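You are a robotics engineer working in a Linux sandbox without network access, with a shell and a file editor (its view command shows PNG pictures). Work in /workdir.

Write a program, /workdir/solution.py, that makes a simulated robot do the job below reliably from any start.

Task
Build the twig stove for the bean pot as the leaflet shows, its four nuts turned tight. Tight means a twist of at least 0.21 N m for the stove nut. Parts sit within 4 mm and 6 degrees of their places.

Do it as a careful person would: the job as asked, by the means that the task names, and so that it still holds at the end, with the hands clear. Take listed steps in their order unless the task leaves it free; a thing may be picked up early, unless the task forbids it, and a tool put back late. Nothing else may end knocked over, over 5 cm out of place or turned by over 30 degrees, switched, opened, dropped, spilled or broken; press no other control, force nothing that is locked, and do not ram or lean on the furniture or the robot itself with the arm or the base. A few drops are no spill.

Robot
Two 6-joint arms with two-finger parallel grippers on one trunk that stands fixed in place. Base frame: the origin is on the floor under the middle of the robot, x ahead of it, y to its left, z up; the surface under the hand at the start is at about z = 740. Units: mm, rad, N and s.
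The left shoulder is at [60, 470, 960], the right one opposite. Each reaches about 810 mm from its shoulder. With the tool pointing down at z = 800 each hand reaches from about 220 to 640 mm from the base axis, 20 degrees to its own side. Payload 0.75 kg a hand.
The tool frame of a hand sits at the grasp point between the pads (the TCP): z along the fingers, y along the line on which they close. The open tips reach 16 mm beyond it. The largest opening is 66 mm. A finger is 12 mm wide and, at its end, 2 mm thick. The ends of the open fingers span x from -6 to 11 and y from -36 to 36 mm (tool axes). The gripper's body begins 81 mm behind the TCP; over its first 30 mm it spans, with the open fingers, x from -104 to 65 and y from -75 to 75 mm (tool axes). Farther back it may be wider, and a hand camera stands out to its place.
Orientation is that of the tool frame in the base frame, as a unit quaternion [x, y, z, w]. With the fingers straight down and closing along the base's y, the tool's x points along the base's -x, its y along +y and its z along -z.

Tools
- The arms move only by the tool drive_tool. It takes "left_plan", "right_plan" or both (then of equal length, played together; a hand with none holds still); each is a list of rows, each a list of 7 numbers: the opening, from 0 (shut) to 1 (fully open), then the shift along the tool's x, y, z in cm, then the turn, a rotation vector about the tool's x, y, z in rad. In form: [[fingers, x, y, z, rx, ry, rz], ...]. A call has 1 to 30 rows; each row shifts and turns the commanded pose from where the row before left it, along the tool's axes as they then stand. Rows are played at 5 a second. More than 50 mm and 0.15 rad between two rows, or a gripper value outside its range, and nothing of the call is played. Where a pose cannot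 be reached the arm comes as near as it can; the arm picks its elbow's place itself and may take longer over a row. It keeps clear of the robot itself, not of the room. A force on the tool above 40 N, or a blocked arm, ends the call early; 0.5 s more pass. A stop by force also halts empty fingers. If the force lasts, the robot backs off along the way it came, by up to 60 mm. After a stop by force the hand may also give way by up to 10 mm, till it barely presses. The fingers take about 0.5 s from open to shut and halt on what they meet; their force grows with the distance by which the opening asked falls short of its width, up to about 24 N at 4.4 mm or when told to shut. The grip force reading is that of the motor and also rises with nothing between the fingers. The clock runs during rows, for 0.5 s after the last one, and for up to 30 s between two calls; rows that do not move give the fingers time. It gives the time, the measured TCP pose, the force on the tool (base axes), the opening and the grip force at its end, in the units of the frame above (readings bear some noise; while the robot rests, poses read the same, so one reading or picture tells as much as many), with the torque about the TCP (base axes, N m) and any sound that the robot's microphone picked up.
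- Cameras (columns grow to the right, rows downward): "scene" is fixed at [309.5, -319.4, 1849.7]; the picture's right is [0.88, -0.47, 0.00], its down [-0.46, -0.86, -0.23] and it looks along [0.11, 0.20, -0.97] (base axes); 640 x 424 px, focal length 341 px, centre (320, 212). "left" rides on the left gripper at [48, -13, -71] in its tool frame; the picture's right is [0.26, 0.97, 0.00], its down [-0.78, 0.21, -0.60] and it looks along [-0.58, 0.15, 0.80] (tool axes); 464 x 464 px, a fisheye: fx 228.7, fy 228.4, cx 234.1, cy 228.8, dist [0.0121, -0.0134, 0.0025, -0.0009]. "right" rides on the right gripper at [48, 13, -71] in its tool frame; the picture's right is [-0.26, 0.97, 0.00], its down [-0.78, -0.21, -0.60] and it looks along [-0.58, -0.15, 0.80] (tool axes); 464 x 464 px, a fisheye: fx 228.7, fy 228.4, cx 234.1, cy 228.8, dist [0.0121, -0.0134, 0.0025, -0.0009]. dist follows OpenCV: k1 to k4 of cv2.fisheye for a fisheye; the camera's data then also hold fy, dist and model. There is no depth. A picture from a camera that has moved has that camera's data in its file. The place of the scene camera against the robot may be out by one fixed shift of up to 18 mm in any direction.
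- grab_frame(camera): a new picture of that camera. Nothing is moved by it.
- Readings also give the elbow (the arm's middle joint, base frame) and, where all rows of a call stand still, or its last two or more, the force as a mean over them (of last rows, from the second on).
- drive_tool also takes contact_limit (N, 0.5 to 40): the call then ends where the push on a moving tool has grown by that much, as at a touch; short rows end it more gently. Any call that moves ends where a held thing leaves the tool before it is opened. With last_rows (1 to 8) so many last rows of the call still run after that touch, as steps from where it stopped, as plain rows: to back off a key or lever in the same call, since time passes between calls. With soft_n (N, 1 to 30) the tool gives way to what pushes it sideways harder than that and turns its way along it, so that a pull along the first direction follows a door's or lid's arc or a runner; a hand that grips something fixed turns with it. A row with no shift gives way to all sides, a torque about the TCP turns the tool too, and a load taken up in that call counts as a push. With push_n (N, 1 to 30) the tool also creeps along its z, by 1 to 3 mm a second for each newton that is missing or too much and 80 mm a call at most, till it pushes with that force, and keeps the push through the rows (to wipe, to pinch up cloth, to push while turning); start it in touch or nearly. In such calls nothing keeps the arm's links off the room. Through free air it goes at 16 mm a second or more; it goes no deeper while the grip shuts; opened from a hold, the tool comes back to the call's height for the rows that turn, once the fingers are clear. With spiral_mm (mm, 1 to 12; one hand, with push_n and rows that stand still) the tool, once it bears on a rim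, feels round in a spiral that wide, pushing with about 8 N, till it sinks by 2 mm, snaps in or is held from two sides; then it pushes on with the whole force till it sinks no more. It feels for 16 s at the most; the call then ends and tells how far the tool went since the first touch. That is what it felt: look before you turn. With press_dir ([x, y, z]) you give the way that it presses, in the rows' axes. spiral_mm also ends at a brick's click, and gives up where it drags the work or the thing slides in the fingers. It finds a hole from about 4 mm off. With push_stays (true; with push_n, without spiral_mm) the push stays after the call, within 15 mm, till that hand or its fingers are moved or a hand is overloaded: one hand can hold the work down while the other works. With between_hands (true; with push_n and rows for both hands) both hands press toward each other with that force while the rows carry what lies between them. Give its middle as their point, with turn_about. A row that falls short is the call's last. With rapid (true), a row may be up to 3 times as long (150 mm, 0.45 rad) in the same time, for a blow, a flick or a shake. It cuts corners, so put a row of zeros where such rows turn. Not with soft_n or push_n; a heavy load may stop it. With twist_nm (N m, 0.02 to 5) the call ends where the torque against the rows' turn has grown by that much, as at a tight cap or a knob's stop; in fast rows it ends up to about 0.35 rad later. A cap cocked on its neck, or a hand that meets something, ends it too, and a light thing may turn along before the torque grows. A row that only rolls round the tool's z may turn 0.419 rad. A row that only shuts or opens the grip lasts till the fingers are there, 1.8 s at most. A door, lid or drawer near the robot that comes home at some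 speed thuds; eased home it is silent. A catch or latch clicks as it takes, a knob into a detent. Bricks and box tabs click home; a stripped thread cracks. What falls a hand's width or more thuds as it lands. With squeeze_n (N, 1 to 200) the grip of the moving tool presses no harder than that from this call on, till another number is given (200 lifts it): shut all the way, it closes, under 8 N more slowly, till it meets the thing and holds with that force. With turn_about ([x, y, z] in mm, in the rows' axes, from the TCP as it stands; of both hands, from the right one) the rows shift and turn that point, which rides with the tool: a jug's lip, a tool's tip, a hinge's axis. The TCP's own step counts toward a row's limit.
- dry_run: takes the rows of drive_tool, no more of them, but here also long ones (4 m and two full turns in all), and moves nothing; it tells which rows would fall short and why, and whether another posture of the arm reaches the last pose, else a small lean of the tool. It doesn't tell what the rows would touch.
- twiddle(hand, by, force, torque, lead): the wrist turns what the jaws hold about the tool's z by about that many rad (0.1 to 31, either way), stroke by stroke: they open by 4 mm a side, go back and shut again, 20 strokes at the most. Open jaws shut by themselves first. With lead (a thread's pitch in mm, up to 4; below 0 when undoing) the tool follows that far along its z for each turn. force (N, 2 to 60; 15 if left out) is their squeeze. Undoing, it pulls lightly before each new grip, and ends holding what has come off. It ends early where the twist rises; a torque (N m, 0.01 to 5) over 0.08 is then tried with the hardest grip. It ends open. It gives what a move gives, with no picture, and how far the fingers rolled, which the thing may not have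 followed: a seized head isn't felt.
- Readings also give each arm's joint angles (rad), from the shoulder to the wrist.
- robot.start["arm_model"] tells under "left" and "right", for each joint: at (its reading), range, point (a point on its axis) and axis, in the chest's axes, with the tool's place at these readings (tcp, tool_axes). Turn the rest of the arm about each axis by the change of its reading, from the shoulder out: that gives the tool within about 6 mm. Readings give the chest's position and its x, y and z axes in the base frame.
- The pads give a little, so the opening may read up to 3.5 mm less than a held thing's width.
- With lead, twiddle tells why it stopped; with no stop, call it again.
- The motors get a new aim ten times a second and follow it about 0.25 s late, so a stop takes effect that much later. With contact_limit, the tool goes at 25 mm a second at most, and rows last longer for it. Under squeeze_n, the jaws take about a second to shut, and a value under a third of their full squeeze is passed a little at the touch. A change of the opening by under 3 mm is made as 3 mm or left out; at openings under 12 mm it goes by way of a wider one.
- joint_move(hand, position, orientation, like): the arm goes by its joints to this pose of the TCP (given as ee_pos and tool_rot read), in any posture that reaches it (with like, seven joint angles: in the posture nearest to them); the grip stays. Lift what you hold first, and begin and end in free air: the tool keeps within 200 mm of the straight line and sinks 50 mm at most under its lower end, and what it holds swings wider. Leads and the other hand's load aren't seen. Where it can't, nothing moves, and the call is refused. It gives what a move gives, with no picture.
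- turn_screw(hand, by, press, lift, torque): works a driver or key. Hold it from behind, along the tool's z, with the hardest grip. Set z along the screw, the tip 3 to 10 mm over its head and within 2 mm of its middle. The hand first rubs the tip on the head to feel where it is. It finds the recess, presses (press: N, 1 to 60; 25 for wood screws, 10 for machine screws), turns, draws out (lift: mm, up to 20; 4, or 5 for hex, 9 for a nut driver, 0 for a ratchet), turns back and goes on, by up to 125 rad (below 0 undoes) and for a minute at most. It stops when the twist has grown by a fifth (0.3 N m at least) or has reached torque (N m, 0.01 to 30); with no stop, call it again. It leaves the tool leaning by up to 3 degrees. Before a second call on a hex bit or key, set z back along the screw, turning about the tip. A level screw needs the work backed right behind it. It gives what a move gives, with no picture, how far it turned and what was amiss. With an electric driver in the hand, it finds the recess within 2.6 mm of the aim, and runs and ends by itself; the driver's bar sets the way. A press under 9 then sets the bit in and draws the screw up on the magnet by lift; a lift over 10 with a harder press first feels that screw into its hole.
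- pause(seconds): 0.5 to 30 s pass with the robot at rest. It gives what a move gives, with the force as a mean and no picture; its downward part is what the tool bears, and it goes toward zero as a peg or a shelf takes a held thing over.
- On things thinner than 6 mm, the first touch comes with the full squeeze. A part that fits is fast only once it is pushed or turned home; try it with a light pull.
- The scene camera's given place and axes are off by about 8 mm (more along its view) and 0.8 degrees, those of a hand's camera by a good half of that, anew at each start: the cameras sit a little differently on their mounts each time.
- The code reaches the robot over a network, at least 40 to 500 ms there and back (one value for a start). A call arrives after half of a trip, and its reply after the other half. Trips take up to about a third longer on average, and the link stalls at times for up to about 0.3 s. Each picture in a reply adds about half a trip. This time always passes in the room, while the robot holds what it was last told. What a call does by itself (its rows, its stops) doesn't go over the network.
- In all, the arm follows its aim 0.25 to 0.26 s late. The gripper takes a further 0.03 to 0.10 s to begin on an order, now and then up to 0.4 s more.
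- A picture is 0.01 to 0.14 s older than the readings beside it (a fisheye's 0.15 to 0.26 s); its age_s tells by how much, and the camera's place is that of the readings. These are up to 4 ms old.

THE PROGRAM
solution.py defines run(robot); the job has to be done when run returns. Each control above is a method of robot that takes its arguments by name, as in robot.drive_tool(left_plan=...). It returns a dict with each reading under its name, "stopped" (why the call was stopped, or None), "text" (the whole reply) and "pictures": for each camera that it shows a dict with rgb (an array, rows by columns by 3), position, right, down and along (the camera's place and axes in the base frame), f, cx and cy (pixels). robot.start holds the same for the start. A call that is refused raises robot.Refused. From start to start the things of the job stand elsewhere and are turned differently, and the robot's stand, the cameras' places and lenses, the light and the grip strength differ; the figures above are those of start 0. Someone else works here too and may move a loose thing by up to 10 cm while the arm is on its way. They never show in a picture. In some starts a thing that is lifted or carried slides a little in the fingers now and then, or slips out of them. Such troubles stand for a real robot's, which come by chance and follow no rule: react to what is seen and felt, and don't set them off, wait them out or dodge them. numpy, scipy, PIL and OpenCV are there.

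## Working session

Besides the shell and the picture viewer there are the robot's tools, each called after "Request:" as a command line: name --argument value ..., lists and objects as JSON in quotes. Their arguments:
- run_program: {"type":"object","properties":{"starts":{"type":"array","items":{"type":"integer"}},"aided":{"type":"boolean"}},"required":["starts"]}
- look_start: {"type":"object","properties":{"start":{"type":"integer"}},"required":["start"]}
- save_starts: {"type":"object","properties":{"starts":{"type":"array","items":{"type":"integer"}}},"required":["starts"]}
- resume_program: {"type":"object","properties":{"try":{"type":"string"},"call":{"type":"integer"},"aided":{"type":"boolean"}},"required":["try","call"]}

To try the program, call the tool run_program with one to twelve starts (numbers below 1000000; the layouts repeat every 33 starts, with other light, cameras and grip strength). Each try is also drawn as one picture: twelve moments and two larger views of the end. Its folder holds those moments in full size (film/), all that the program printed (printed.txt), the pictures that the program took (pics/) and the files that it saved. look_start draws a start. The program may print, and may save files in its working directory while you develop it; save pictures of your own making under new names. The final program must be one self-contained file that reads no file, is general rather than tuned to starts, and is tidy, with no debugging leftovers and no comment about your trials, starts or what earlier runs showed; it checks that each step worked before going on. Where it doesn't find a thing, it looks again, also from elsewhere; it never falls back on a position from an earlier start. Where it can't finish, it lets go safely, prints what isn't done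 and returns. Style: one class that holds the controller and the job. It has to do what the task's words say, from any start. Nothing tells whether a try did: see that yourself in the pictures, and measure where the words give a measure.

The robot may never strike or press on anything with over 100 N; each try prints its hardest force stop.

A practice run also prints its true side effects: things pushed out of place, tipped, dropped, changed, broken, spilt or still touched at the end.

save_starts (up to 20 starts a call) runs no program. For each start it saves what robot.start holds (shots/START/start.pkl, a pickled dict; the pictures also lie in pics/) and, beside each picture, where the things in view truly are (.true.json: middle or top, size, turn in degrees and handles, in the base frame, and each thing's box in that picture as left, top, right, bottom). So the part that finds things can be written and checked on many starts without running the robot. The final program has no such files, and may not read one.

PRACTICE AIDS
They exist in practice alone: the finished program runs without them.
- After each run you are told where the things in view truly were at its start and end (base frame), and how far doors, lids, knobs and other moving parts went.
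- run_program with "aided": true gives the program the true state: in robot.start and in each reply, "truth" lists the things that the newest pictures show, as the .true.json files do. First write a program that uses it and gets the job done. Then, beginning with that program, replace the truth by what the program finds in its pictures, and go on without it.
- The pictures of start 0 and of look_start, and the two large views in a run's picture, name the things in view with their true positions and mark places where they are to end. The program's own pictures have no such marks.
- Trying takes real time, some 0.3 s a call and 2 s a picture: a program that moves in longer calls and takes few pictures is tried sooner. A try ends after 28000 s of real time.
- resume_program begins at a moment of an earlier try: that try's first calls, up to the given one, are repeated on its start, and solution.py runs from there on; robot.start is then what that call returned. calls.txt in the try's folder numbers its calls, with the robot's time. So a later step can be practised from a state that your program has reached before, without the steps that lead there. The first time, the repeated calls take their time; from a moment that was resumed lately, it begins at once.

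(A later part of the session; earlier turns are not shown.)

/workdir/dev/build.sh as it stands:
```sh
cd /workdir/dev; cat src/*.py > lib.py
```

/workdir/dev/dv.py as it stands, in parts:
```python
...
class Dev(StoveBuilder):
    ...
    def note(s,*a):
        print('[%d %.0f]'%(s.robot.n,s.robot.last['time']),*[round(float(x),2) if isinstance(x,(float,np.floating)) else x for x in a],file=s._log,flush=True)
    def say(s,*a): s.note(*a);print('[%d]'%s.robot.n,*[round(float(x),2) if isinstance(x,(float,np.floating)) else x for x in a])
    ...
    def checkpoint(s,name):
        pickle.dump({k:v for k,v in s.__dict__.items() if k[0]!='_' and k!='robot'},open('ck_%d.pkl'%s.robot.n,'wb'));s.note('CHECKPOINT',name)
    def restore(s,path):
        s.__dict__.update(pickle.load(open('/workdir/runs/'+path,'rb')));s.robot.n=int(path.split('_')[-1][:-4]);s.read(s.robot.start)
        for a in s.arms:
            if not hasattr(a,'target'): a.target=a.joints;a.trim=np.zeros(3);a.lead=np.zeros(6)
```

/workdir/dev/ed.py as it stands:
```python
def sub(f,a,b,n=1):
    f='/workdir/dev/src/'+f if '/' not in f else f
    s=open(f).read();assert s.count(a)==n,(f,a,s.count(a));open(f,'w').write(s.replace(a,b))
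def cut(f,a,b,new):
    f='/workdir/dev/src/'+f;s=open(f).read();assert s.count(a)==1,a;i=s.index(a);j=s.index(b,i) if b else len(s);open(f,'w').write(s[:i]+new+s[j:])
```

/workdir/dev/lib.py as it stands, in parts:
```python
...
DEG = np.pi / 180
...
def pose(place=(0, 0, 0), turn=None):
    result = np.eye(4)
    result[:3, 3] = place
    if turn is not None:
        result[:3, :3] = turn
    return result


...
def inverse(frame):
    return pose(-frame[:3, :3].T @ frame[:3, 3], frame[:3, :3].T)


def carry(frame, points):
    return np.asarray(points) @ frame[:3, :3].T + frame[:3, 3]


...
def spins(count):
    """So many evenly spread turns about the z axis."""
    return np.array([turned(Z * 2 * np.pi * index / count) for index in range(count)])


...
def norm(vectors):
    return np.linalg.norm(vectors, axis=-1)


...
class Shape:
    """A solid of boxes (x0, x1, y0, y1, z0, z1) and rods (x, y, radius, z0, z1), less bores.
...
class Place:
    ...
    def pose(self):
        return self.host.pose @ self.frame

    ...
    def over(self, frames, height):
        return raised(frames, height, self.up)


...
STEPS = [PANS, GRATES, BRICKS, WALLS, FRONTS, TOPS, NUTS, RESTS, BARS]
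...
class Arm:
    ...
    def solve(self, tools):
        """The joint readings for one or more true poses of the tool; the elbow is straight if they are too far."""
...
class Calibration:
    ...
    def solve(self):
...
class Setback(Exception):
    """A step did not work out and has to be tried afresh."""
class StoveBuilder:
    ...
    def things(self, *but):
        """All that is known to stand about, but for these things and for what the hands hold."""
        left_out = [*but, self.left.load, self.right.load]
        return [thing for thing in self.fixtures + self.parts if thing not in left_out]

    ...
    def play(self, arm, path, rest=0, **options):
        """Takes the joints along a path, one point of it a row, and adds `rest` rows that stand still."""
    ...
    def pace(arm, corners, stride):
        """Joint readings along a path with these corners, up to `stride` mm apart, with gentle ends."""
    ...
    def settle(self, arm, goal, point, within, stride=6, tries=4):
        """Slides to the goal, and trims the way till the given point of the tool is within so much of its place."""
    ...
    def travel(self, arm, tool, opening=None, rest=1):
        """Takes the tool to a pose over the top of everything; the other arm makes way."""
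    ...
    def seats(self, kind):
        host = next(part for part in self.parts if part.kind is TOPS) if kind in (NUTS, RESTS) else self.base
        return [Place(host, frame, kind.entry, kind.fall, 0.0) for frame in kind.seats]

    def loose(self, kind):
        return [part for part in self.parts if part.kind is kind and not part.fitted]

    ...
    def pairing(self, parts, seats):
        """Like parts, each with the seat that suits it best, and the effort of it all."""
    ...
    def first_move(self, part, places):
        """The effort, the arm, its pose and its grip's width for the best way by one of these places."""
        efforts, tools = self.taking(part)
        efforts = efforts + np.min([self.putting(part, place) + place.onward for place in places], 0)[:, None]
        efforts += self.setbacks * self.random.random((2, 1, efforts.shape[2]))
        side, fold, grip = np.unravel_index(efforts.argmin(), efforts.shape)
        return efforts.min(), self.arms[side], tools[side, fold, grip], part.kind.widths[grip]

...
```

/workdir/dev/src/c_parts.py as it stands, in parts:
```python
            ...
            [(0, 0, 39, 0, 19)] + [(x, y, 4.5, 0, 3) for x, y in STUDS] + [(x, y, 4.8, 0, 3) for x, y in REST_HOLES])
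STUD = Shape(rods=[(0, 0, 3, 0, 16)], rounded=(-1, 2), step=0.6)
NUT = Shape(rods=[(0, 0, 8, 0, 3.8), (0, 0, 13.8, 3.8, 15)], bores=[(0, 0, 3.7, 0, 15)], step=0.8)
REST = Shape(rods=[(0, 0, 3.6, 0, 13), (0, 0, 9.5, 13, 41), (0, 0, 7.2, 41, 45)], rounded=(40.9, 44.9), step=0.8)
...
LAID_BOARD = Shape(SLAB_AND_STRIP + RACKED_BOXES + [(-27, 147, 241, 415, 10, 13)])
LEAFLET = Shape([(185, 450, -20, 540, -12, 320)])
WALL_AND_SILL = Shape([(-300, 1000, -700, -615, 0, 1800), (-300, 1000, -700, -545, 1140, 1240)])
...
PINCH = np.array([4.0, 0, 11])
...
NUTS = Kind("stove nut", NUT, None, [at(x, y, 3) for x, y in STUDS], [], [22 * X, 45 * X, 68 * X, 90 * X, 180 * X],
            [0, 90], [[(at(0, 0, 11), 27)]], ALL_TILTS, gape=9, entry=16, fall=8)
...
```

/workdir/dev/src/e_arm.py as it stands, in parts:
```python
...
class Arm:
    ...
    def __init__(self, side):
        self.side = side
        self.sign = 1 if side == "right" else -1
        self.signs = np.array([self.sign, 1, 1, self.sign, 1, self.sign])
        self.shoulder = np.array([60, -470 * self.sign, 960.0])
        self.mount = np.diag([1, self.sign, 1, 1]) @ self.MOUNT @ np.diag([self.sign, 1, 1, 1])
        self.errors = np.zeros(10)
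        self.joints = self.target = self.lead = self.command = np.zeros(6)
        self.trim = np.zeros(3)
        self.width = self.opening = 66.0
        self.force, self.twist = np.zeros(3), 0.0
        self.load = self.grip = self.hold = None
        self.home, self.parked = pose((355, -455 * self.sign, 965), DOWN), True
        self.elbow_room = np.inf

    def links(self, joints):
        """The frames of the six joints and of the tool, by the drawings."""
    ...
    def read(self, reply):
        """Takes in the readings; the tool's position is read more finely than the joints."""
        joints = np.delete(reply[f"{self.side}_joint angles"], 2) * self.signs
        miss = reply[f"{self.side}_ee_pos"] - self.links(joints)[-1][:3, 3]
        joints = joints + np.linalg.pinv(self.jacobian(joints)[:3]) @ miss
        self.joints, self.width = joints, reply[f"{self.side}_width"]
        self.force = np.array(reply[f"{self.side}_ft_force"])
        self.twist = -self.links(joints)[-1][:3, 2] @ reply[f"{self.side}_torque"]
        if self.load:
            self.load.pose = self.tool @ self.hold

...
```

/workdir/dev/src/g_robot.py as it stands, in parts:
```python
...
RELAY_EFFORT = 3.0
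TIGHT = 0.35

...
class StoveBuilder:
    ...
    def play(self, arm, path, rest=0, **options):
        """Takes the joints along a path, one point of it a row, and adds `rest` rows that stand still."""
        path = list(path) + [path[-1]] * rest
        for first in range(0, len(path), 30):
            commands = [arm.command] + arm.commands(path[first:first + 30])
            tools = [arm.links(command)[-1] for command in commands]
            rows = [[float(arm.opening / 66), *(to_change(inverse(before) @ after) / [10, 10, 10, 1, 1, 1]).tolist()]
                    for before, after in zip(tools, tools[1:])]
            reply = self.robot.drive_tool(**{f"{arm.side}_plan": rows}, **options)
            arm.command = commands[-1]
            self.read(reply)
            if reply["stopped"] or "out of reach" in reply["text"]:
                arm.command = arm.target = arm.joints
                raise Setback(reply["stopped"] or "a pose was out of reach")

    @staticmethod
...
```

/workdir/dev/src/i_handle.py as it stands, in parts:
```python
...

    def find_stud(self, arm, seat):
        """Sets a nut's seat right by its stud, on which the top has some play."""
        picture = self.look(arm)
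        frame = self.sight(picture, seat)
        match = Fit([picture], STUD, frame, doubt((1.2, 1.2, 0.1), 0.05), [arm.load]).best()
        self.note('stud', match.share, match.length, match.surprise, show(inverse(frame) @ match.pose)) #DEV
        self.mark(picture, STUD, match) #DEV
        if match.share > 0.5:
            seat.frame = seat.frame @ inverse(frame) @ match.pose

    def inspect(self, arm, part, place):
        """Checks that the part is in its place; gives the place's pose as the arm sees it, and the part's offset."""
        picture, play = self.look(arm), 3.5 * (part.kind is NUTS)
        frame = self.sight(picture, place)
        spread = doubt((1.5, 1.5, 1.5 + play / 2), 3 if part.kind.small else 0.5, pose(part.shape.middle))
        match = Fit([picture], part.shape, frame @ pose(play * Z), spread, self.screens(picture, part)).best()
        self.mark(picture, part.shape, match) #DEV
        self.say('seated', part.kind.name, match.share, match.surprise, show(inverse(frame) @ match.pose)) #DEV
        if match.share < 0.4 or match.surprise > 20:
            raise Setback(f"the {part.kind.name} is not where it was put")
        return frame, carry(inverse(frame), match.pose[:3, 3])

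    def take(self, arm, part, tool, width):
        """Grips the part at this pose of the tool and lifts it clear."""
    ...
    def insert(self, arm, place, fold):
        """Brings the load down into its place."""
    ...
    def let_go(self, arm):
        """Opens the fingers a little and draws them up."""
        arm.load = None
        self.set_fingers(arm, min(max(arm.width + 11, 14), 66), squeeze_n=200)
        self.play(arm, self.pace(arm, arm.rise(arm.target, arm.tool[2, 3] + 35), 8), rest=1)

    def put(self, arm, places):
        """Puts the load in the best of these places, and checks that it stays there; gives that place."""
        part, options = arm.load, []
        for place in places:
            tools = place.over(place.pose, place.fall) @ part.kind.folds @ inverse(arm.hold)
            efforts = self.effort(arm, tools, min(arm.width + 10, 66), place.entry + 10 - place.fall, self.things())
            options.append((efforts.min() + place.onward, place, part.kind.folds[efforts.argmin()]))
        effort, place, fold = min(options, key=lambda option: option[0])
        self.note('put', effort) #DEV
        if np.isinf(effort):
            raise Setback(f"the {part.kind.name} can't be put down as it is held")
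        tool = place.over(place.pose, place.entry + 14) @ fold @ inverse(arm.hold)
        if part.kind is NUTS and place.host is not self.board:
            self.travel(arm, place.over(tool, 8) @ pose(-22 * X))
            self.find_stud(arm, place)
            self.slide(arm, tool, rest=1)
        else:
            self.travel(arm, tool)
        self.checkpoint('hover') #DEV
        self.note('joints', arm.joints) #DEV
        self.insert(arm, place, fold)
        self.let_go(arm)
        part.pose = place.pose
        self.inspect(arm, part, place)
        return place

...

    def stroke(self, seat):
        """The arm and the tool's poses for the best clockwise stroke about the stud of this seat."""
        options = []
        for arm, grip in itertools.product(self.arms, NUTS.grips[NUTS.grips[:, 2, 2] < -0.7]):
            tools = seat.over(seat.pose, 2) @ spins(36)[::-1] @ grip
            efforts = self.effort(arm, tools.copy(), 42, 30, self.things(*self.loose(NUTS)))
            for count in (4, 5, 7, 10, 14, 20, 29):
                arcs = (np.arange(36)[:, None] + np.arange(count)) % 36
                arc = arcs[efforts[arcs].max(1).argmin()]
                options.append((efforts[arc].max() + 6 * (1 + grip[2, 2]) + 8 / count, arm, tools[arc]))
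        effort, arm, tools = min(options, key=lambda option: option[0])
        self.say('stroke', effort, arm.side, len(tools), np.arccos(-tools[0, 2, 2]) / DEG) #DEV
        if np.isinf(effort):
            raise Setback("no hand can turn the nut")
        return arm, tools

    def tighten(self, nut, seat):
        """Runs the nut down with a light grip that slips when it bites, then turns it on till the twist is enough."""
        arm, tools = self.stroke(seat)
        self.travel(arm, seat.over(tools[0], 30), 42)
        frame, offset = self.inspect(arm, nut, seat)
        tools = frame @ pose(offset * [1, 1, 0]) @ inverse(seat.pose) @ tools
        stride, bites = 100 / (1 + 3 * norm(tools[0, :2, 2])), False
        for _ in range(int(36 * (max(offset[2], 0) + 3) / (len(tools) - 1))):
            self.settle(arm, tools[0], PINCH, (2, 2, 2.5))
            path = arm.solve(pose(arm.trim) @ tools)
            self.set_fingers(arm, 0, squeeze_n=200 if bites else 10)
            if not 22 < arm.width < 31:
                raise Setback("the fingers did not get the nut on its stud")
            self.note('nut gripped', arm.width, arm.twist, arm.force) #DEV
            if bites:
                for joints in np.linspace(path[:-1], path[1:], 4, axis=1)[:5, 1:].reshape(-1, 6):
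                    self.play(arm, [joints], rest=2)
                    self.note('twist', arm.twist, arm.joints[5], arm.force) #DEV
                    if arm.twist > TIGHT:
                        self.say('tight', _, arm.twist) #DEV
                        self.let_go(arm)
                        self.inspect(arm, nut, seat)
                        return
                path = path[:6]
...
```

```bash
cd /workdir/dev; cat > /tmp/e.py <<'E'
from ed import sub,cut
sub('c_parts.py','LEAFLET = Shape([(185, 450, -20, 540, -12, 320)])','LEAFLET = Shape([(180 + 45 * step, 650, -40, 540, -12, 35 + 42 * step) for step in range(5)])')
sub('c_parts.py','STUD = Shape(rods=[(0, 0, 3, 0, 16)], rounded=(-1, 2), step=0.6)\n','')
cut('i_handle.py','    def find_stud(self','    def inspect(self','')
cut('i_handle.py','        tool = place.over(place.pose, place.entry + 14)',"        self.checkpoint('hover')",'''        self.travel(arm, place.over(place.pose, place.entry + 14) @ fold @ inverse(arm.hold))
''')
cut('i_handle.py','    def stroke(self',None,'''    def stroke(self, seat):
        """The arm and the tool's poses for the best clockwise stroke about the stud of this seat."""
        options = []
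        for arm, grip in itertools.product(self.arms, NUTS.grips[NUTS.grips[:, 2, 2] < -0.6]):
            tools = seat.over(seat.pose, 2) @ spins(36)[::-1] @ grip
            efforts = self.effort(arm, tools.copy(), 42, 25, self.things(*self.loose(NUTS)))
            for count in (4, 6, 8, 10, 12, 15, 20, 29):
                arcs = (np.arange(36)[:, None] + np.arange(count)) % 36
                arc = arcs[efforts[arcs].max(1).argmin()]
                options.append((efforts[arc].max() + 3 * (1 + grip[2, 2]) + 15 / count, arm, tools[arc]))
        effort, arm, tools = min(options, key=lambda option: option[0])
        self.say('stroke', effort, arm.side, len(tools), np.arccos(-tools[0, 2, 2]) / DEG) #DEV
        if np.isinf(effort):
            raise Setback("no hand can turn the nut")
        return arm, tools

    def tighten(self, nut, seat):
        """Turns the nut down, stroke by stroke, till the twist is enough."""
        arm, tools = self.stroke(seat)
        self.travel(arm, seat.over(tools[0], 25), 42)
        frame, offset = self.inspect(arm, nut, seat)
        tools = frame @ pose(offset * [1, 1, 0]) @ inverse(seat.pose) @ tools
        self.settle(arm, tools[0], PINCH, (2, 2, 2))
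        for _ in range(int(36 * (max(offset[2], 0) + 2.5) / (len(tools) - 1))):
            path = self.pace(arm, arm.solve(pose(arm.trim) @ tools), 105)
            arm.opening = 0
            self.play(arm, [arm.target, *path], rest=2, rapid=True)
            if not 22 < arm.width < 31:
                raise Setback("the fingers did not get the nut on its stud")
            self.note('stroked', arm.twist, arm.width, np.array(self.robot.last[arm.side + '_torque']), carry(tools[-1], PINCH) - carry(arm.tool, PINCH)) #DEV
            arm.opening = 42
            self.play(arm, [arm.target, *self.pace(arm, arm.solve(pose(arm.trim) @ tools[::-1]), 125)], rapid=True)
            miss = carry(tools[0], PINCH) - carry(arm.tool, PINCH)
            self.note('    back', miss) #DEV
            arm.trim = np.clip(arm.trim + 0.3 * miss, -9, 9)
        self.let_go(arm)
        self.inspect(arm, nut, seat)

''')
E
python - < /tmp/e.py; sh build.sh; cat > ../solution.py <<'E'
import sys,time
sys.path.insert(0,'/workdir/dev')
from dv import *
def run(robot):
    b=Dev(robot);b.restore('037_start36/ck_353.pkl');b.tighten(b.nut,b.seat);b.nut.fitted=True;b.checkpoint('tight')
    b.say([(t['centre'],t['yaw'],t['tilt']) for t in b.robot.truth if 'nut' in t['name'] and t['centre'][2]>850])
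E
```

```text
(no output)
```

Request:
resume_program --try "037_start36" --call 353 --aided true

```text
start 36: the program ran to its end; ended at 784 s after 73 calls; force stops 0; side effects: none; picture: runs/039_start36/film.png
truly, at the start (base frame, mm): stove base middle [419.0, -58.0, 821.0], turned -90.0 degrees; ash pan middle [477.0, 107.0, 763.0], turned -90.0 degrees; fire grate middle [352.0, 107.0, 766.0], turned -90.0 degrees; fire brick middle [462.0, -188.0, 795.0], turned 0.0 degrees; fire brick middle [462.0, -236.0, 795.0], turned 0.0 degrees; fire brick middle [462.0, -284.0, 795.0], turned 0.0 degrees; stove wall middle [457.0, -451.0, 801.0], turned 0.0 degrees; stove wall middle [457.0, -411.0, 801.0], turned 0.0 degrees; stove wall middle [457.0, -371.0, 801.0], turned 0.0 degrees; stove front middle [457.0, -331.0, 801.0], turned 0.0 degrees; stove top middle [442.0, 270.0, 771.0], turned -90.0 degrees; pot rest middle [355.0, -171.0, 774.0], turned 176.0 degrees; pot rest middle [338.0, -506.0, 749.0], turned -170.0 degrees; pot rest middle [215.0, -172.0, 762.0], turned 117.0 degrees; pot rest middle [215.0, -409.0, 762.0], turned 107.0 degrees; twig bar middle [360.0, -240.0, 770.0], turned -109.0 degrees
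truly, at the end (base frame, mm): stove base middle [419.0, -58.0, 821.0], turned -90.0 degrees; ash pan middle [442.0, -59.0, 783.0], turned -90.0 degrees; fire grate middle [442.0, -58.0, 801.0], turned -90.0 degrees; fire brick middle [501.0, -59.0, 815.0], turned 90.0 degrees; fire brick middle [443.0, 1.0, 815.0], turned 180.0 degrees; fire brick middle [442.0, -117.0, 815.0], turned 0.0 degrees; stove wall middle [517.0, -57.0, 821.0], turned -90.0 degrees; stove wall middle [442.0, -133.0, 821.0], turned -180.0 degrees; stove front middle [367.0, -58.0, 821.0], turned -90.0 degrees; stove top middle [442.0, -58.0, 881.0], turned -180.0 degrees; pot rest middle [355.0, -171.0, 774.0], turned 176.0 degrees; pot rest middle [338.0, -506.0, 749.0], turned -170.0 degrees; pot rest middle [215.0, -172.0, 762.0], turned 117.0 degrees; pot rest middle [215.0, -409.0, 762.0], turned 107.0 degrees; twig bar middle [360.0, -240.0, 770.0], turned -109.0 degrees; stove nut middle [276.0, 88.0, 759.0], turned 177.0 degrees
[353] stroke 2.95 left 10 40.06
[356] seated stove nut 0.87 0.93 [ 0.8 -0.1  5.9 -0.1 -1.3  0.3]
[426] seated stove nut 0.89 1.26 [ 0.5 -0.2  0.3  0.2 -1.4  0.4]
[426] []
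```

```bash
cut -c1-200 /workdir/runs/039_start36/log.txt | awk '/back/{printf "%s\n",$0;next}{printf "%s ",$0}'
```

```text
[353 566] TEXT taken [353 566] stroke 2.95 left 10 40.06 [356 575] drift 0.78 805.66 0.45 [ 0.   0.7 -0.3  0.1  0.3  0.1] [356 575] seated stove nut 0.87 0.93 [ 0.8 -0.1  5.9 -0.1 -1.3  0.3] [357 578] settle [ 0.   -0.57  0.86] [358 581] stroked -0.13 25.9 [-0.02 -0.42  0.17] [ 0.38 -0.2   1.94] [359 584]     back [ 0.24 -1.92  0.47]
[360 587] stroked -0.16 26.9 [ 0.02 -0.43  0.14] [ 0.4  -0.91  0.54] [361 590]     back [2.07 1.1  1.08]
[362 593] stroked -0.12 25.9 [ 0.17 -0.36  0.13] [ 0.47 -0.31  0.75] [363 596]     back [-0.74 -0.48 -0.02]
[364 599] stroked -0.11 26.9 [ 0.06 -0.37  0.15] [ 0.42  1.01 -0.47] [365 602]     back [-0.24 -0.49 -0.01]
[366 605] stroked -0.18 25.9 [ 0.07 -0.44  0.12] [ 0.43  1.   -0.46] [367 607]     back [-1.    0.19 -0.21]
[368 611] stroked -0.14 26.9 [-0.1  -0.4   0.14] [ 0.37  1.81 -0.67] [369 613]     back [0.34 0.54 0.87]
[370 617] stroked -0.16 25.9 [ 0.05 -0.45  0.16] [0.61 0.61 0.73] [371 619]     back [-0.47 -0.58 -0.72]
[372 622] stroked -0.03 26.9 [-0.2  -0.28  0.19] [ 0.41  0.42 -0.28] [373 625]     back [-1.76 -0.75 -1.13]
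[374 629] stroked -0.11 25.9 [ 0.06 -0.41  0.18] [ 0.32  2.61 -0.77] [375 631]     back [0.53 0.7  1.08]
[376 635] stroked -0.1 26.9 [-0.06 -0.35  0.16] [0.33 0.53 0.71] [377 637]     back [-0.25 -0.81 -0.02]
[378 640] stroked -0.09 25.9 [-0.04 -0.35  0.16] [ 0.47  1.1  -0.47] [379 643]     back [-0.06  0.31  0.38]
[380 646] stroked -0.13 26.9 [ 0.06 -0.38  0.14] [ 0.07  1.3  -0.06] [381 649]     back [ 0.21  0.79 -0.4 ]
[382 652] stroked -0.18 25.9 [ 0.07 -0.44  0.12] [ 0.26  0.99 -0.76] [383 655]     back [0.31 0.59 0.39]
[384 658] stroked -0.11 26.9 [ 0.16 -0.25  0.06] [0.2  0.69 0.25] [385 661]     back [-0.44 -0.46 -0.53]
[386 664] stroked -0.15 25.9 [ 0.07 -0.41  0.13] [ 0.44  1.19 -0.75] [387 667]     back [-0.49  0.81  0.38]
[388 670] stroked -0.17 26.9 [-0.02 -0.42  0.12] [ 0.22  1.52 -0.58] [389 673]     back [ 0.19 -0.78  0.38]
[390 676] stroked -0.21 25.9 [ 0.06 -0.48  0.12] [ 0.32  0.31 -0.57] [391 679]     back [ 0.31 -0.4  -1.12]
[392 682] stroked -0.17 26.9 [ 0.05 -0.4   0.1 ] [ 0.4  -0.22 -0.75] [393 685]     back [-0.37 -0.41  0.17]
[394 688] stroked -0.21 25.9 [ 0.05 -0.48  0.11] [0.29 1.16 0.07] [395 691]     back [0.61 0.23 0.17]
[396 694] stroked -0.15 26.9 [ 0.05 -0.44  0.15] [0.4  0.27 0.36] [397 697]     back [0.24 0.73 0.08]
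[398 700] stroked -0.13 25.9 [ 0.06 -0.43  0.18] [ 0.41  0.71 -0.36] [399 703]     back [-1.6  -0.41 -0.11]
[400 706] stroked -0.14 26.9 [ 0.07 -0.37  0.12] [ 0.24  2.11 -0.17] [401 709]     back [-0.48 -0.19  0.37]
[402 712] stroked -0.1 25.9 [ 0.09 -0.35  0.15] [0.36 0.82 0.03] [403 715]     back [-0.54 -1.58 -0.23]
[404 718] stroked 0.08 26.9 [ 0.1  -0.24  0.29] [ 0.22  0.71 -0.07] [405 722]     back [ 1.53 -0.5  -1.42]
[406 725] stroked 0.14 25.9 [-0.04 -0.29  0.41] [ 0.32  3.14 -1.39] [407 728]     back [ 0.25 -0.21 -0.01]
[408 731] stroked 0.21 25.8 [ 0.12 -0.18  0.41] [ 0.08  3.04 -1.19] [409 734]     back [0.02 0.79 1.79]
[410 738] stroked 0.22 25.9 [-0.03 -0.12  0.38] [ 0.09  3.13 -0.68] [411 741]     back [-0.17  1.11 -1.2 ]
[412 744] stroked 0.18 25.8 [-0.02 -0.16  0.36] [ 0.48  1.62 -1.87] [413 747]     back [-0.57 -0.32  0.99]
[414 750] stroked 0.16 25.9 [-0.09 -0.15  0.32] [ 0.4   0.7  -0.56] [415 753]     back [-0.6   0.38  0.59]
[416 757] stroked 0.19 25.9 [-0.03 -0.27  0.46] [ 0.37  0.23 -0.79] [417 760]     back [-0.09  0.2  -0.11]
[418 764] stroked 0.13 25.8 [ 0.04 -0.24  0.36] [ 0.2   1.5  -1.86] [419 767]     back [0.13 0.21 0.29]
[420 770] stroked 0.13 25.9 [-0.1  -0.31  0.42] [ 0.13  0.51 -1.07] [421 773]     back [ 0.7  -0.45  0.29]
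[422 777] stroked 0.16 25.8 [-0.17 -0.21  0.38] [ 0.34  1.43 -0.89] [423 780]     back [-0.26 -0.22  0.09]
[426 784] drift 0.81 731.53 0.79 [ 0.   0.6  0.1 -0.   0.4  0.3] [426 784] seated stove nut 0.89 1.26 [ 0.5 -0.2  0.3  0.2 -1.4  0.4] [426 784] CHECKPOINT tight [426 784] [] 
```

```bash
cd /workdir/dev; cat > /tmp/e.py <<'E'
from ed import sub,cut
sub('g_robot.py','''        """Takes the joints along a path, one point of it a row, and adds `rest` rows that stand still."""
''','''        """Takes the joints along a path, one point of it a row, and adds `rest` rows that stand still.

        Tells whether the move was ended by a twist that the options set as its limit.
        """
''')
sub('g_robot.py','''                raise Setback(reply["stopped"] or "a pose was out of reach")
''','''                if "torque grew" in reply["text"]:
                    return True
                raise Setback(reply["stopped"] or "a pose was out of reach")
        return False
''')
cut('i_handle.py','        for _ in range(int(36 *',None,'''        bites = 0
        for _ in range(int(36 * (max(offset[2], 0) + 1.5) / (len(tools) - 1)) + 3):
            path = self.pace(arm, arm.solve(pose(arm.trim) @ tools), 30 if bites else 105)
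            arm.opening = 0
            bites = bites + 1 if self.play(arm, [arm.target, *path], rapid=True, twist_nm=TIGHT + bites * self.more) else 0
            if not 22 < arm.width < 31:
                raise Setback("the fingers did not get the nut on its stud")
            done = norm(arm.solve(tools) - arm.joints).argmin()
            self.note('stroked', bites, done, arm.width, np.array(self.robot.last[arm.side + '_torque'])) #DEV
            if bites == 2 + 100 * self.more:
                self.let_go(arm)
                if self.inspect(arm, nut, seat)[1][2] > 2:
                    raise Setback("the nut binds before it is down")
                return
            arm.opening = 42
            back = [arm.target, *arm.solve(pose(arm.trim) @ tools[done::-1])]
            self.play(arm, [arm.target, *self.pace(arm, back, 125)], rapid=True)
            miss = carry(tools[0], PINCH) - carry(arm.tool, PINCH)
            self.note('    back', miss) #DEV
            arm.trim = np.clip(arm.trim + 0.3 * miss, -9, 9)
        raise Setback("the nut does not get tight")

''')
sub('g_robot.py','TIGHT = 0.35','TIGHT = 0.3')
sub('e_arm.py','''        self.twist = -self.links(joints)[-1][:3, 2] @ reply[f"{self.side}_torque"]
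''','')
sub('e_arm.py','self.force, self.twist = np.zeros(3), 0.0','self.force = np.zeros(3) #DEV')
sub('e_arm.py','''_ft_force"])''','''_ft_force"]) #DEV''')
E
python - < /tmp/e.py; sh build.sh; cat > ../solution.py <<'E'
import sys,time
sys.path.insert(0,'/workdir/dev')
from dv import *
def run(robot):
    b=Dev(robot);b.restore('037_start36/ck_353.pkl');b.more=.04
    try: b.tighten(b.nut,b.seat)
    except Setback as e: print(e);b.let_go(b.left)
    b.nut.fitted=True;b.checkpoint('tight');b.more=0
    for k in STEPS[6:]:
        b.step=k
        for p,s in b.pairing(b.loose(k),b.seats(k)[:3 if k is NUTS else 4])[0]:
            c,a,t,w=b.first_move(p,[s]);b.say(k.name,c,a.side)
            if np.isinf(c): continue
            b.take(a,p,t,w);b.put(a,[s]);b.checkpoint('put '+k.name)
            if k is NUTS: b.tighten(p,s)
            p.fitted=True;b.checkpoint('fitted')
E
```

```text
(no output)
```

Request:
resume_program --try "037_start36" --call 353

```text
start 36: the program crashed; ended at 865 s after 100 calls; force stops 0; side effects: none; picture: runs/040_start36/film.png
truly, at the start (base frame, mm): stove base middle [419.0, -58.0, 821.0], turned -90.0 degrees; ash pan middle [477.0, 107.0, 763.0], turned -90.0 degrees; fire grate middle [352.0, 107.0, 766.0], turned -90.0 degrees; fire brick middle [462.0, -188.0, 795.0], turned 0.0 degrees; fire brick middle [462.0, -236.0, 795.0], turned 0.0 degrees; fire brick middle [462.0, -284.0, 795.0], turned 0.0 degrees; stove wall middle [457.0, -451.0, 801.0], turned 0.0 degrees; stove wall middle [457.0, -411.0, 801.0], turned 0.0 degrees; stove wall middle [457.0, -371.0, 801.0], turned 0.0 degrees; stove front middle [457.0, -331.0, 801.0], turned 0.0 degrees; stove top middle [442.0, 270.0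, 771.0], turned -90.0 degrees; pot rest middle [355.0, -171.0, 774.0], turned 176.0 degrees; pot rest middle [338.0, -506.0, 749.0], turned -170.0 degrees; pot rest middle [215.0, -172.0, 762.0], turned 117.0 degrees; pot rest middle [215.0, -409.0, 762.0], turned 107.0 degrees; twig bar middle [360.0, -240.0, 770.0], turned -109.0 degrees
truly, at the end (base frame, mm): stove base middle [419.0, -58.0, 821.0], turned -90.0 degrees; ash pan middle [442.0, -59.0, 783.0], turned -90.0 degrees; fire grate middle [442.0, -58.0, 801.0], turned -90.0 degrees; fire brick middle [501.0, -59.0, 815.0], turned 90.0 degrees; fire brick middle [443.0, 1.0, 815.0], turned 180.0 degrees; fire brick middle [442.0, -117.0, 815.0], turned 0.0 degrees; stove wall middle [517.0, -57.0, 821.0], turned -90.0 degrees; stove wall middle [442.0, -133.0, 821.0], turned -180.0 degrees; stove front middle [367.0, -58.0, 821.0], turned -90.0 degrees; stove top middle [442.0, -58.0, 881.0], turned -180.0 degrees; pot rest middle [338.0, -506.0, 749.0], turned -170.0 degrees; pot rest middle [215.0, -172.0, 762.0], turned 117.0 degrees; stove nut middle [295.0, 396.0, 747.0], turned 34.0 degrees; stove nut middle [276.0, 88.0, 759.0], turned 177.0 degrees; stove nut middle [517.0, 17.0, 882.0], turned -46.0 degrees; stove nut middle [367.0, -133.0, 882.0], turned -55.0 degrees
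[353] stroke 2.95 left 10 40.06
[356] seated stove nut 0.89 1.02 [ 1.  -0.1  5.9  0.  -1.4  0.1]
the fingers did not get the nut on its stud
[410] stove nut 0.19 right
[426] inserted stove nut 0 7.33 0.52
[429] seated stove nut 0.81 1.09 [ 0.3 -0.4  6.4  0.1 -1.5 -0.1]
[429] stroke 0.55 right 29 0.08
[432] seated stove nut 0.69 0.42 [-0.2 -0.2  5.3  0.6  0.2 -0. ]
Traceback (most recent call last):
  File "solution.py", line 15, in run
    if k is NUTS: b.tighten(p,s)
                  ~~~~~~~~~^^^^^
  File "/workdir/dev/lib.py", line 1672, in tighten
    raise Setback("the fingers did not get the nut on its stud")
lib.Setback: the fingers did not get the nut on its stud
```

```bash
grep -E 'stroked|TEXT' /workdir/runs/040_start36/log.txt | cut -c1-90 | sed 's/stopped in//; s/the torque grew.*//'
```

```text
[353 566] TEXT taken
[358 581] stroked 0 9 25.9 [ 0.06 -0.37  0.12]
[360 586] stroked 0 9 26.9 [ 0.03 -0.35  0.1 ]
[362 592] stroked 0 9 25.9 [ 0.12 -0.41  0.19]
[364 598] stroked 0 9 26.9 [ 0.02 -0.42  0.19]
[366 604] stroked 0 9 25.9 [ 0.09 -0.45  0.15]
[368 610] stroked 0 9 26.9 [ 0.05 -0.37  0.11]
[370 616] stroked 0 9 25.9 [ 0.08 -0.44  0.11]
[372 622] stroked 0 9 26.9 [-0.01 -0.39  0.15]
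[374 628] stroked 0 9 25.8 [ 0.05 -0.38  0.14]
[376 634] stroked 0 9 27.0 [ 0.01 -0.4   0.14]
[378 640] stroked 0 9 25.9 [ 0.12 -0.46  0.1 ]
[380 646] stroked 0 9 26.9 [ 0.01 -0.44  0.13]
[382 652] stroked 0 9 25.9 [-0.12 -0.36  0.13]
[384 658] stroked 0 9 26.9 [-0.01 -0.39  0.1 ]
[386 664] stroked 0 9 25.9 [ 0.1  -0.5   0.14]
[388 670] stroked 0 9 26.9 [ 0.01 -0.43  0.12]
[390 676] stroked 0 9 25.9 [-0.04 -0.45  0.13]
[392 682] stroked 0 9 26.9 [-0.11 -0.34  0.15]
[394 688] stroked 0 9 25.9 [ 0.1  -0.44  0.13]
[396 694] stroked 0 9 26.9 [ 0.   -0.43  0.18]
[398 700] stroked 0 9 25.9 [ 0.13 -0.41  0.16]
[400 705] stroked 0 9 26.9 [-0.04 -0.43  0.14]
[402 711] stroked 0 9 25.9 [-0.02 -0.41  0.11]
[404 717] stroked 0 9 26.9 [ 0.02 -0.36  0.42]
[406 722] TEXT  row 4 (left hand): 
[406 722] stroked 1 1 25.9 [-0.16 -0.01 -0.3 ]
[435 778] stroked 0 28 26.4 [ 0.05 -0.01  0.09]
[437 788] stroked 0 28 26.9 [ 0.09 -0.14  0.05]
[439 798] stroked 0 28 26.6 [ 0.02 -0.03  0.06]
[441 808] stroked 0 28 25.9 [-0.3   0.27  0.05]
[443 818] stroked 0 28 26.6 [-0.19  0.31  0.09]
[445 828] stroked 0 28 26.9 [ 0.03 -0.06  0.08]
[447 837] stroked 0 28 25.9 [-0.27  0.34  0.06]
[449 847] TEXT  row 19 (right hand): 
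[449 847] stroked 1 23 27.0 [-0.13 -0.01 -0.19]
```

```bash
cd /workdir; cat solution.py; wc -l dev/src/*.py; cat dev/src/i_handle.py
```

```text
import sys,time
sys.path.insert(0,'/workdir/dev')
from dv import *
def run(robot):
    b=Dev(robot);b.restore('037_start36/ck_353.pkl');b.more=.04
    try: b.tighten(b.nut,b.seat)
    except Setback as e: print(e);b.let_go(b.left)
    b.nut.fitted=True;b.checkpoint('tight');b.more=0
    for k in STEPS[6:]:
        b.step=k
        for p,s in b.pairing(b.loose(k),b.seats(k)[:3 if k is NUTS else 4])[0]:
            c,a,t,w=b.first_move(p,[s]);b.say(k.name,c,a.side)
            if np.isinf(c): continue
            b.take(a,p,t,w);b.put(a,[s]);b.checkpoint('put '+k.name)
            if k is NUTS: b.tighten(p,s)
            p.fitted=True;b.checkpoint('fitted')
  115 dev/src/a_head.py
  190 dev/src/b_shape.py
  138 dev/src/c_parts.py
  278 dev/src/d_vision.py
  115 dev/src/d_wsearch.py
  208 dev/src/e_arm.py
   59 dev/src/f_calib.py
  254 dev/src/g_robot.py
   24 dev/src/h_find.py
  106 dev/src/h_plan.py
  200 dev/src/i_handle.py
 1687 total
    # ---- taking and putting

    def screens(self, picture, thing):
        """What may hide the thing in a hand camera's picture."""
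        loads = [arm.load for arm in self.arms if arm.load and arm.load is not thing]
        return self.things(thing) + loads + self.other(picture.arm).bulk()

    def find_again(self, arm, part, shift, turn):
        """Measures the pose of a loose part anew from close by; gives how it has changed."""
        picture = self.look(arm)
        spread = doubt((shift, shift, 0.6 * shift), turn, inverse(part.pose) @ pose(part.middle))
        others = [thing for thing in self.screens(picture, part) if thing.shape is not TABLE_TOP]
        match = Fit([picture], part.shape, part.pose, spread, others).best()
        self.note('again', part.kind.name, match.share, match.length, match.surprise, show(inverse(part.pose) @ match.pose)) #DEV
        self.mark(picture, part.shape, match) #DEV
        if match.share < 0.35:
            raise Setback(f"the {part.kind.name} is not where it was")
        change, part.pose = match.pose @ inverse(part.pose), match.pose
        return change

    def check_hold(self, arm, picture):
        """Measures how the hand holds its load, which may slide and turn between the pads."""
        part, pinch = arm.load, arm.grip @ pose(PINCH)
        loose = part.kind is TOPS
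        slip = to_change(pose(-PINCH) @ arm.hold @ pinch) * [1, 0, 1, loose, 1, loose]
        guess = arm.tool @ pose(PINCH) @ from_change(slip) @ inverse(pinch)
        spread = doubt((2.5, 0.4, 2.5), (4, 5, 3) if loose else (0.8, 5, 0.6), pinch)
        match = Fit([picture], part.shape, guess, spread, self.screens(picture, part)).best()
        self.note('hold', arm.width, match.share, int(match.length), match.surprise, show(pose(-PINCH) @ inverse(arm.tool) @ match.pose @ pinch)) #DEV
        self.mark(picture, part.shape, match) #DEV
        if match.share < 0.3:
            raise Setback(f"the {part.kind.name} does not sit in the hand as it did")
        part.pose, arm.hold = match.pose, inverse(arm.tool) @ match.pose

    def sight(self, picture, place):
        """The pose of the place as the picture shows it, by its host or, if that is hidden, by the board."""
        for mark in (place.host, self.board):
            spread = doubt(2.5, 0.6, inverse(mark.pose) @ picture.frame)
            match = Fit([picture], mark.shape, mark.pose, spread, self.screens(picture, mark)).best()
            self.note('drift', match.share, match.length, match.surprise, show(inverse(mark.pose) @ match.pose)) #DEV
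            self.mark(picture, mark.shape, match) #DEV
            if match.length > 300 and match.share > 0.4:
                return match.pose @ inverse(mark.pose) @ place.pose
            if match.length > 300 and mark is not self.board:
                raise Setback("the stove is not where it was")
        return place.pose

    def inspect(self, arm, part, place):
        """Checks that the part is in its place; gives the place's pose as the arm sees it, and the part's offset."""
        picture, play = self.look(arm), 3.5 * (part.kind is NUTS)
        frame = self.sight(picture, place)
        spread = doubt((1.5, 1.5, 1.5 + play / 2), 3 if part.kind.small else 0.5, pose(part.shape.middle))
        match = Fit([picture], part.shape, frame @ pose(play * Z), spread, self.screens(picture, part)).best()
        self.mark(picture, part.shape, match) #DEV
        self.say('seated', part.kind.name, match.share, match.surprise, show(inverse(frame) @ match.pose)) #DEV
        if match.share < 0.4 or match.surprise > 20:
            raise Setback(f"the {part.kind.name} is not where it was put")
        return frame, carry(inverse(frame), match.pose[:3, 3])

    def take(self, arm, part, tool, width):
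        """Grips the part at this pose of the tool and lifts it clear."""
        lift, grip = self.depth(part) + 12, inverse(part.pose) @ tool
        self.travel(arm, raised(tool, 28), min(width + 2 * part.kind.gape, 66))
        self.find_again(arm, part, 4, 5 if part.kind.small else 1.5)
        self.settle(arm, part.pose @ grip, PINCH, (1.5, 1.5, 2))
        self.set_fingers(arm, 0, squeeze_n=200)
        self.note('gripped', arm.width, width) #DEV
        if not -3.5 < arm.width - width < 2.5 or arm.width < 0.6:
            raise Setback(f"the fingers did not get the {part.kind.name}")
        arm.load, arm.grip, arm.hold = part, grip, inverse(arm.tool) @ part.pose
        self.slide(arm, raised(arm.tool, lift), 6, rest=1)
        self.check_hold(arm, self.look(arm))

    def aim(self, arm, place, fold):
        """The tool's pose that has the load in its place, by a fresh look."""
        picture = self.look(arm)
        self.check_hold(arm, picture)
        return self.sight(picture, place) @ fold @ inverse(arm.hold)

    @staticmethod
    def astray(arm, place, tool):
        """How far the load's foot is above its place, at the most, and how far it is beside it."""
        (x0, y0, z0), (x1, y1, _) = arm.load.shape.bounds
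        foot = carry(arm.hold, [(0, 0, 0)] if arm.load.kind.round else list(itertools.product((x0, x1), (y0, y1), [z0])))
        misses = carry(arm.tool, foot) - carry(tool, foot)
        return (misses @ place.up).max(), norm(np.cross(misses, place.up)).max()

    def lower(self, arm, place, tool, start, end):
        """Lowers the load from one height over its place to another; if it meets something, rubs it round on that."""
        foot = arm.hold[:3, 3]
        for wanted in np.arange(start - 3, end - 9, -3):
            self.slide(arm, place.over(tool, wanted))
            miss = carry(tool, foot) - carry(arm.tool, foot)
            height = -miss @ place.up
            self.note('lower', wanted, miss, arm.force) #DEV
            if height < end + 1.5:
                return
            if height > wanted + 6:
                break
            arm.trim = np.clip(arm.trim + 0.5 * (miss + height * place.up), -9, 9)
        shares = np.linspace(0, 1, 28)
        spiral = np.interp(shares, (0, 0.75, 1), (1, 4, 0)) * np.exp(7j * np.pi * shares)
        shifts = poses(np.c_[spiral.real, spiral.imag, 0 * shares] + arm.trim, np.eye(3))
        self.play(arm, arm.solve(shifts @ place.over(tool, height - 6)), rest=1)
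        self.note('rubbed', carry(tool, foot) - carry(arm.tool, foot), arm.force) #DEV

    def insert(self, arm, place, fold):
        """Brings the load down into its place."""
        tool, inside = self.aim(arm, place, fold), max(place.entry - 9, place.fall)
        for attempt in range(5):
            self.settle(arm, place.over(tool, place.entry + 8), arm.hold[:3, 3], (1.2, 1.2, 4))
            tool = self.aim(arm, place, fold)
            self.lower(arm, place, tool, place.entry + 8, inside)
            tool = self.aim(arm, place, fold)
            height, aside = self.astray(arm, place, tool)
            self.note('in', attempt, height, aside, rotation_vector(tool @ inverse(arm.tool)) / DEG) #DEV
            if place.fall + 2.5 < height < place.entry - 3:
                self.slide(arm, place.over(tool, place.fall + 3), 5)
                self.lower(arm, place, tool, place.fall + 3, place.fall)
                tool = self.aim(arm, place, fold)
                height, aside = self.astray(arm, place, tool)
                self.note('down', attempt, height, aside, rotation_vector(tool @ inverse(arm.tool)) / DEG) #DEV
            if height < place.fall + 4.5 and aside < 5:
                self.say('inserted', arm.load.kind.name, attempt, height, aside) #DEV
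                return
        raise Setback(f"the {arm.load.kind.name} does not go into its place")

    def let_go(self, arm):
        """Opens the fingers a little and draws them up."""
        arm.load = None
        self.set_fingers(arm, min(max(arm.width + 11, 14), 66), squeeze_n=200)
        self.play(arm, self.pace(arm, arm.rise(arm.target, arm.tool[2, 3] + 35), 8), rest=1)

    def put(self, arm, places):
        """Puts the load in the best of these places, and checks that it stays there; gives that place."""
        part, options = arm.load, []
        for place in places:
            tools = place.over(place.pose, place.fall) @ part.kind.folds @ inverse(arm.hold)
            efforts = self.effort(arm, tools, min(arm.width + 10, 66), place.entry + 10 - place.fall, self.things())
            options.append((efforts.min() + place.onward, place, part.kind.folds[efforts.argmin()]))
        effort, place, fold = min(options, key=lambda option: option[0])
        self.note('put', effort) #DEV
        if np.isinf(effort):
            raise Setback(f"the {part.kind.name} can't be put down as it is held")
        self.travel(arm, place.over(place.pose, place.entry + 14) @ fold @ inverse(arm.hold))
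        self.checkpoint('hover') #DEV
        self.note('joints', arm.joints) #DEV
        self.insert(arm, place, fold)
        self.let_go(arm)
        part.pose = place.pose
        self.inspect(arm, part, place)
        return place

    # ---- turning the nuts

    def stroke(self, seat):
        """The arm and the tool's poses for the best clockwise stroke about the stud of this seat."""
        options = []
        for arm, grip in itertools.product(self.arms, NUTS.grips[NUTS.grips[:, 2, 2] < -0.6]):
            tools = seat.over(seat.pose, 2) @ spins(36)[::-1] @ grip
            efforts = self.effort(arm, tools.copy(), 42, 25, self.things(*self.loose(NUTS)))
            for count in (4, 6, 8, 10, 12, 15, 20, 29):
                arcs = (np.arange(36)[:, None] + np.arange(count)) % 36
                arc = arcs[efforts[arcs].max(1).argmin()]
                options.append((efforts[arc].max() + 3 * (1 + grip[2, 2]) + 15 / count, arm, tools[arc]))
        effort, arm, tools = min(options, key=lambda option: option[0])
        self.say('stroke', effort, arm.side, len(tools), np.arccos(-tools[0, 2, 2]) / DEG) #DEV
        if np.isinf(effort):
            raise Setback("no hand can turn the nut")
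        return arm, tools

    def tighten(self, nut, seat):
        """Turns the nut down, stroke by stroke, till the twist is enough."""
        arm, tools = self.stroke(seat)
        self.travel(arm, seat.over(tools[0], 25), 42)
        frame, offset = self.inspect(arm, nut, seat)
        tools = frame @ pose(offset * [1, 1, 0]) @ inverse(seat.pose) @ tools
        self.settle(arm, tools[0], PINCH, (2, 2, 2))
        bites = 0
        for _ in range(int(36 * (max(offset[2], 0) + 1.5) / (len(tools) - 1)) + 3):
            path = self.pace(arm, arm.solve(pose(arm.trim) @ tools), 30 if bites else 105)
            arm.opening = 0
            bites = bites + 1 if self.play(arm, [arm.target, *path], rapid=True, twist_nm=TIGHT + bites * self.more) else 0
            if not 22 < arm.width < 31:
                raise Setback("the fingers did not get the nut on its stud")
            done = norm(arm.solve(tools) - arm.joints).argmin()
            self.note('stroked', bites, done, arm.width, np.array(self.robot.last[arm.side + '_torque'])) #DEV
            if bites == 2 + 100 * self.more:
                self.let_go(arm)
                if self.inspect(arm, nut, seat)[1][2] > 2:
                    raise Setback("the nut binds before it is down")
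                return
            arm.opening = 42
            back = [arm.target, *arm.solve(pose(arm.trim) @ tools[done::-1])]
            self.play(arm, [arm.target, *self.pace(arm, back, 125)], rapid=True)
            miss = carry(tools[0], PINCH) - carry(arm.tool, PINCH)
            self.note('    back', miss) #DEV
            arm.trim = np.clip(arm.trim + 0.3 * miss, -9, 9)
        raise Setback("the nut does not get tight")
```

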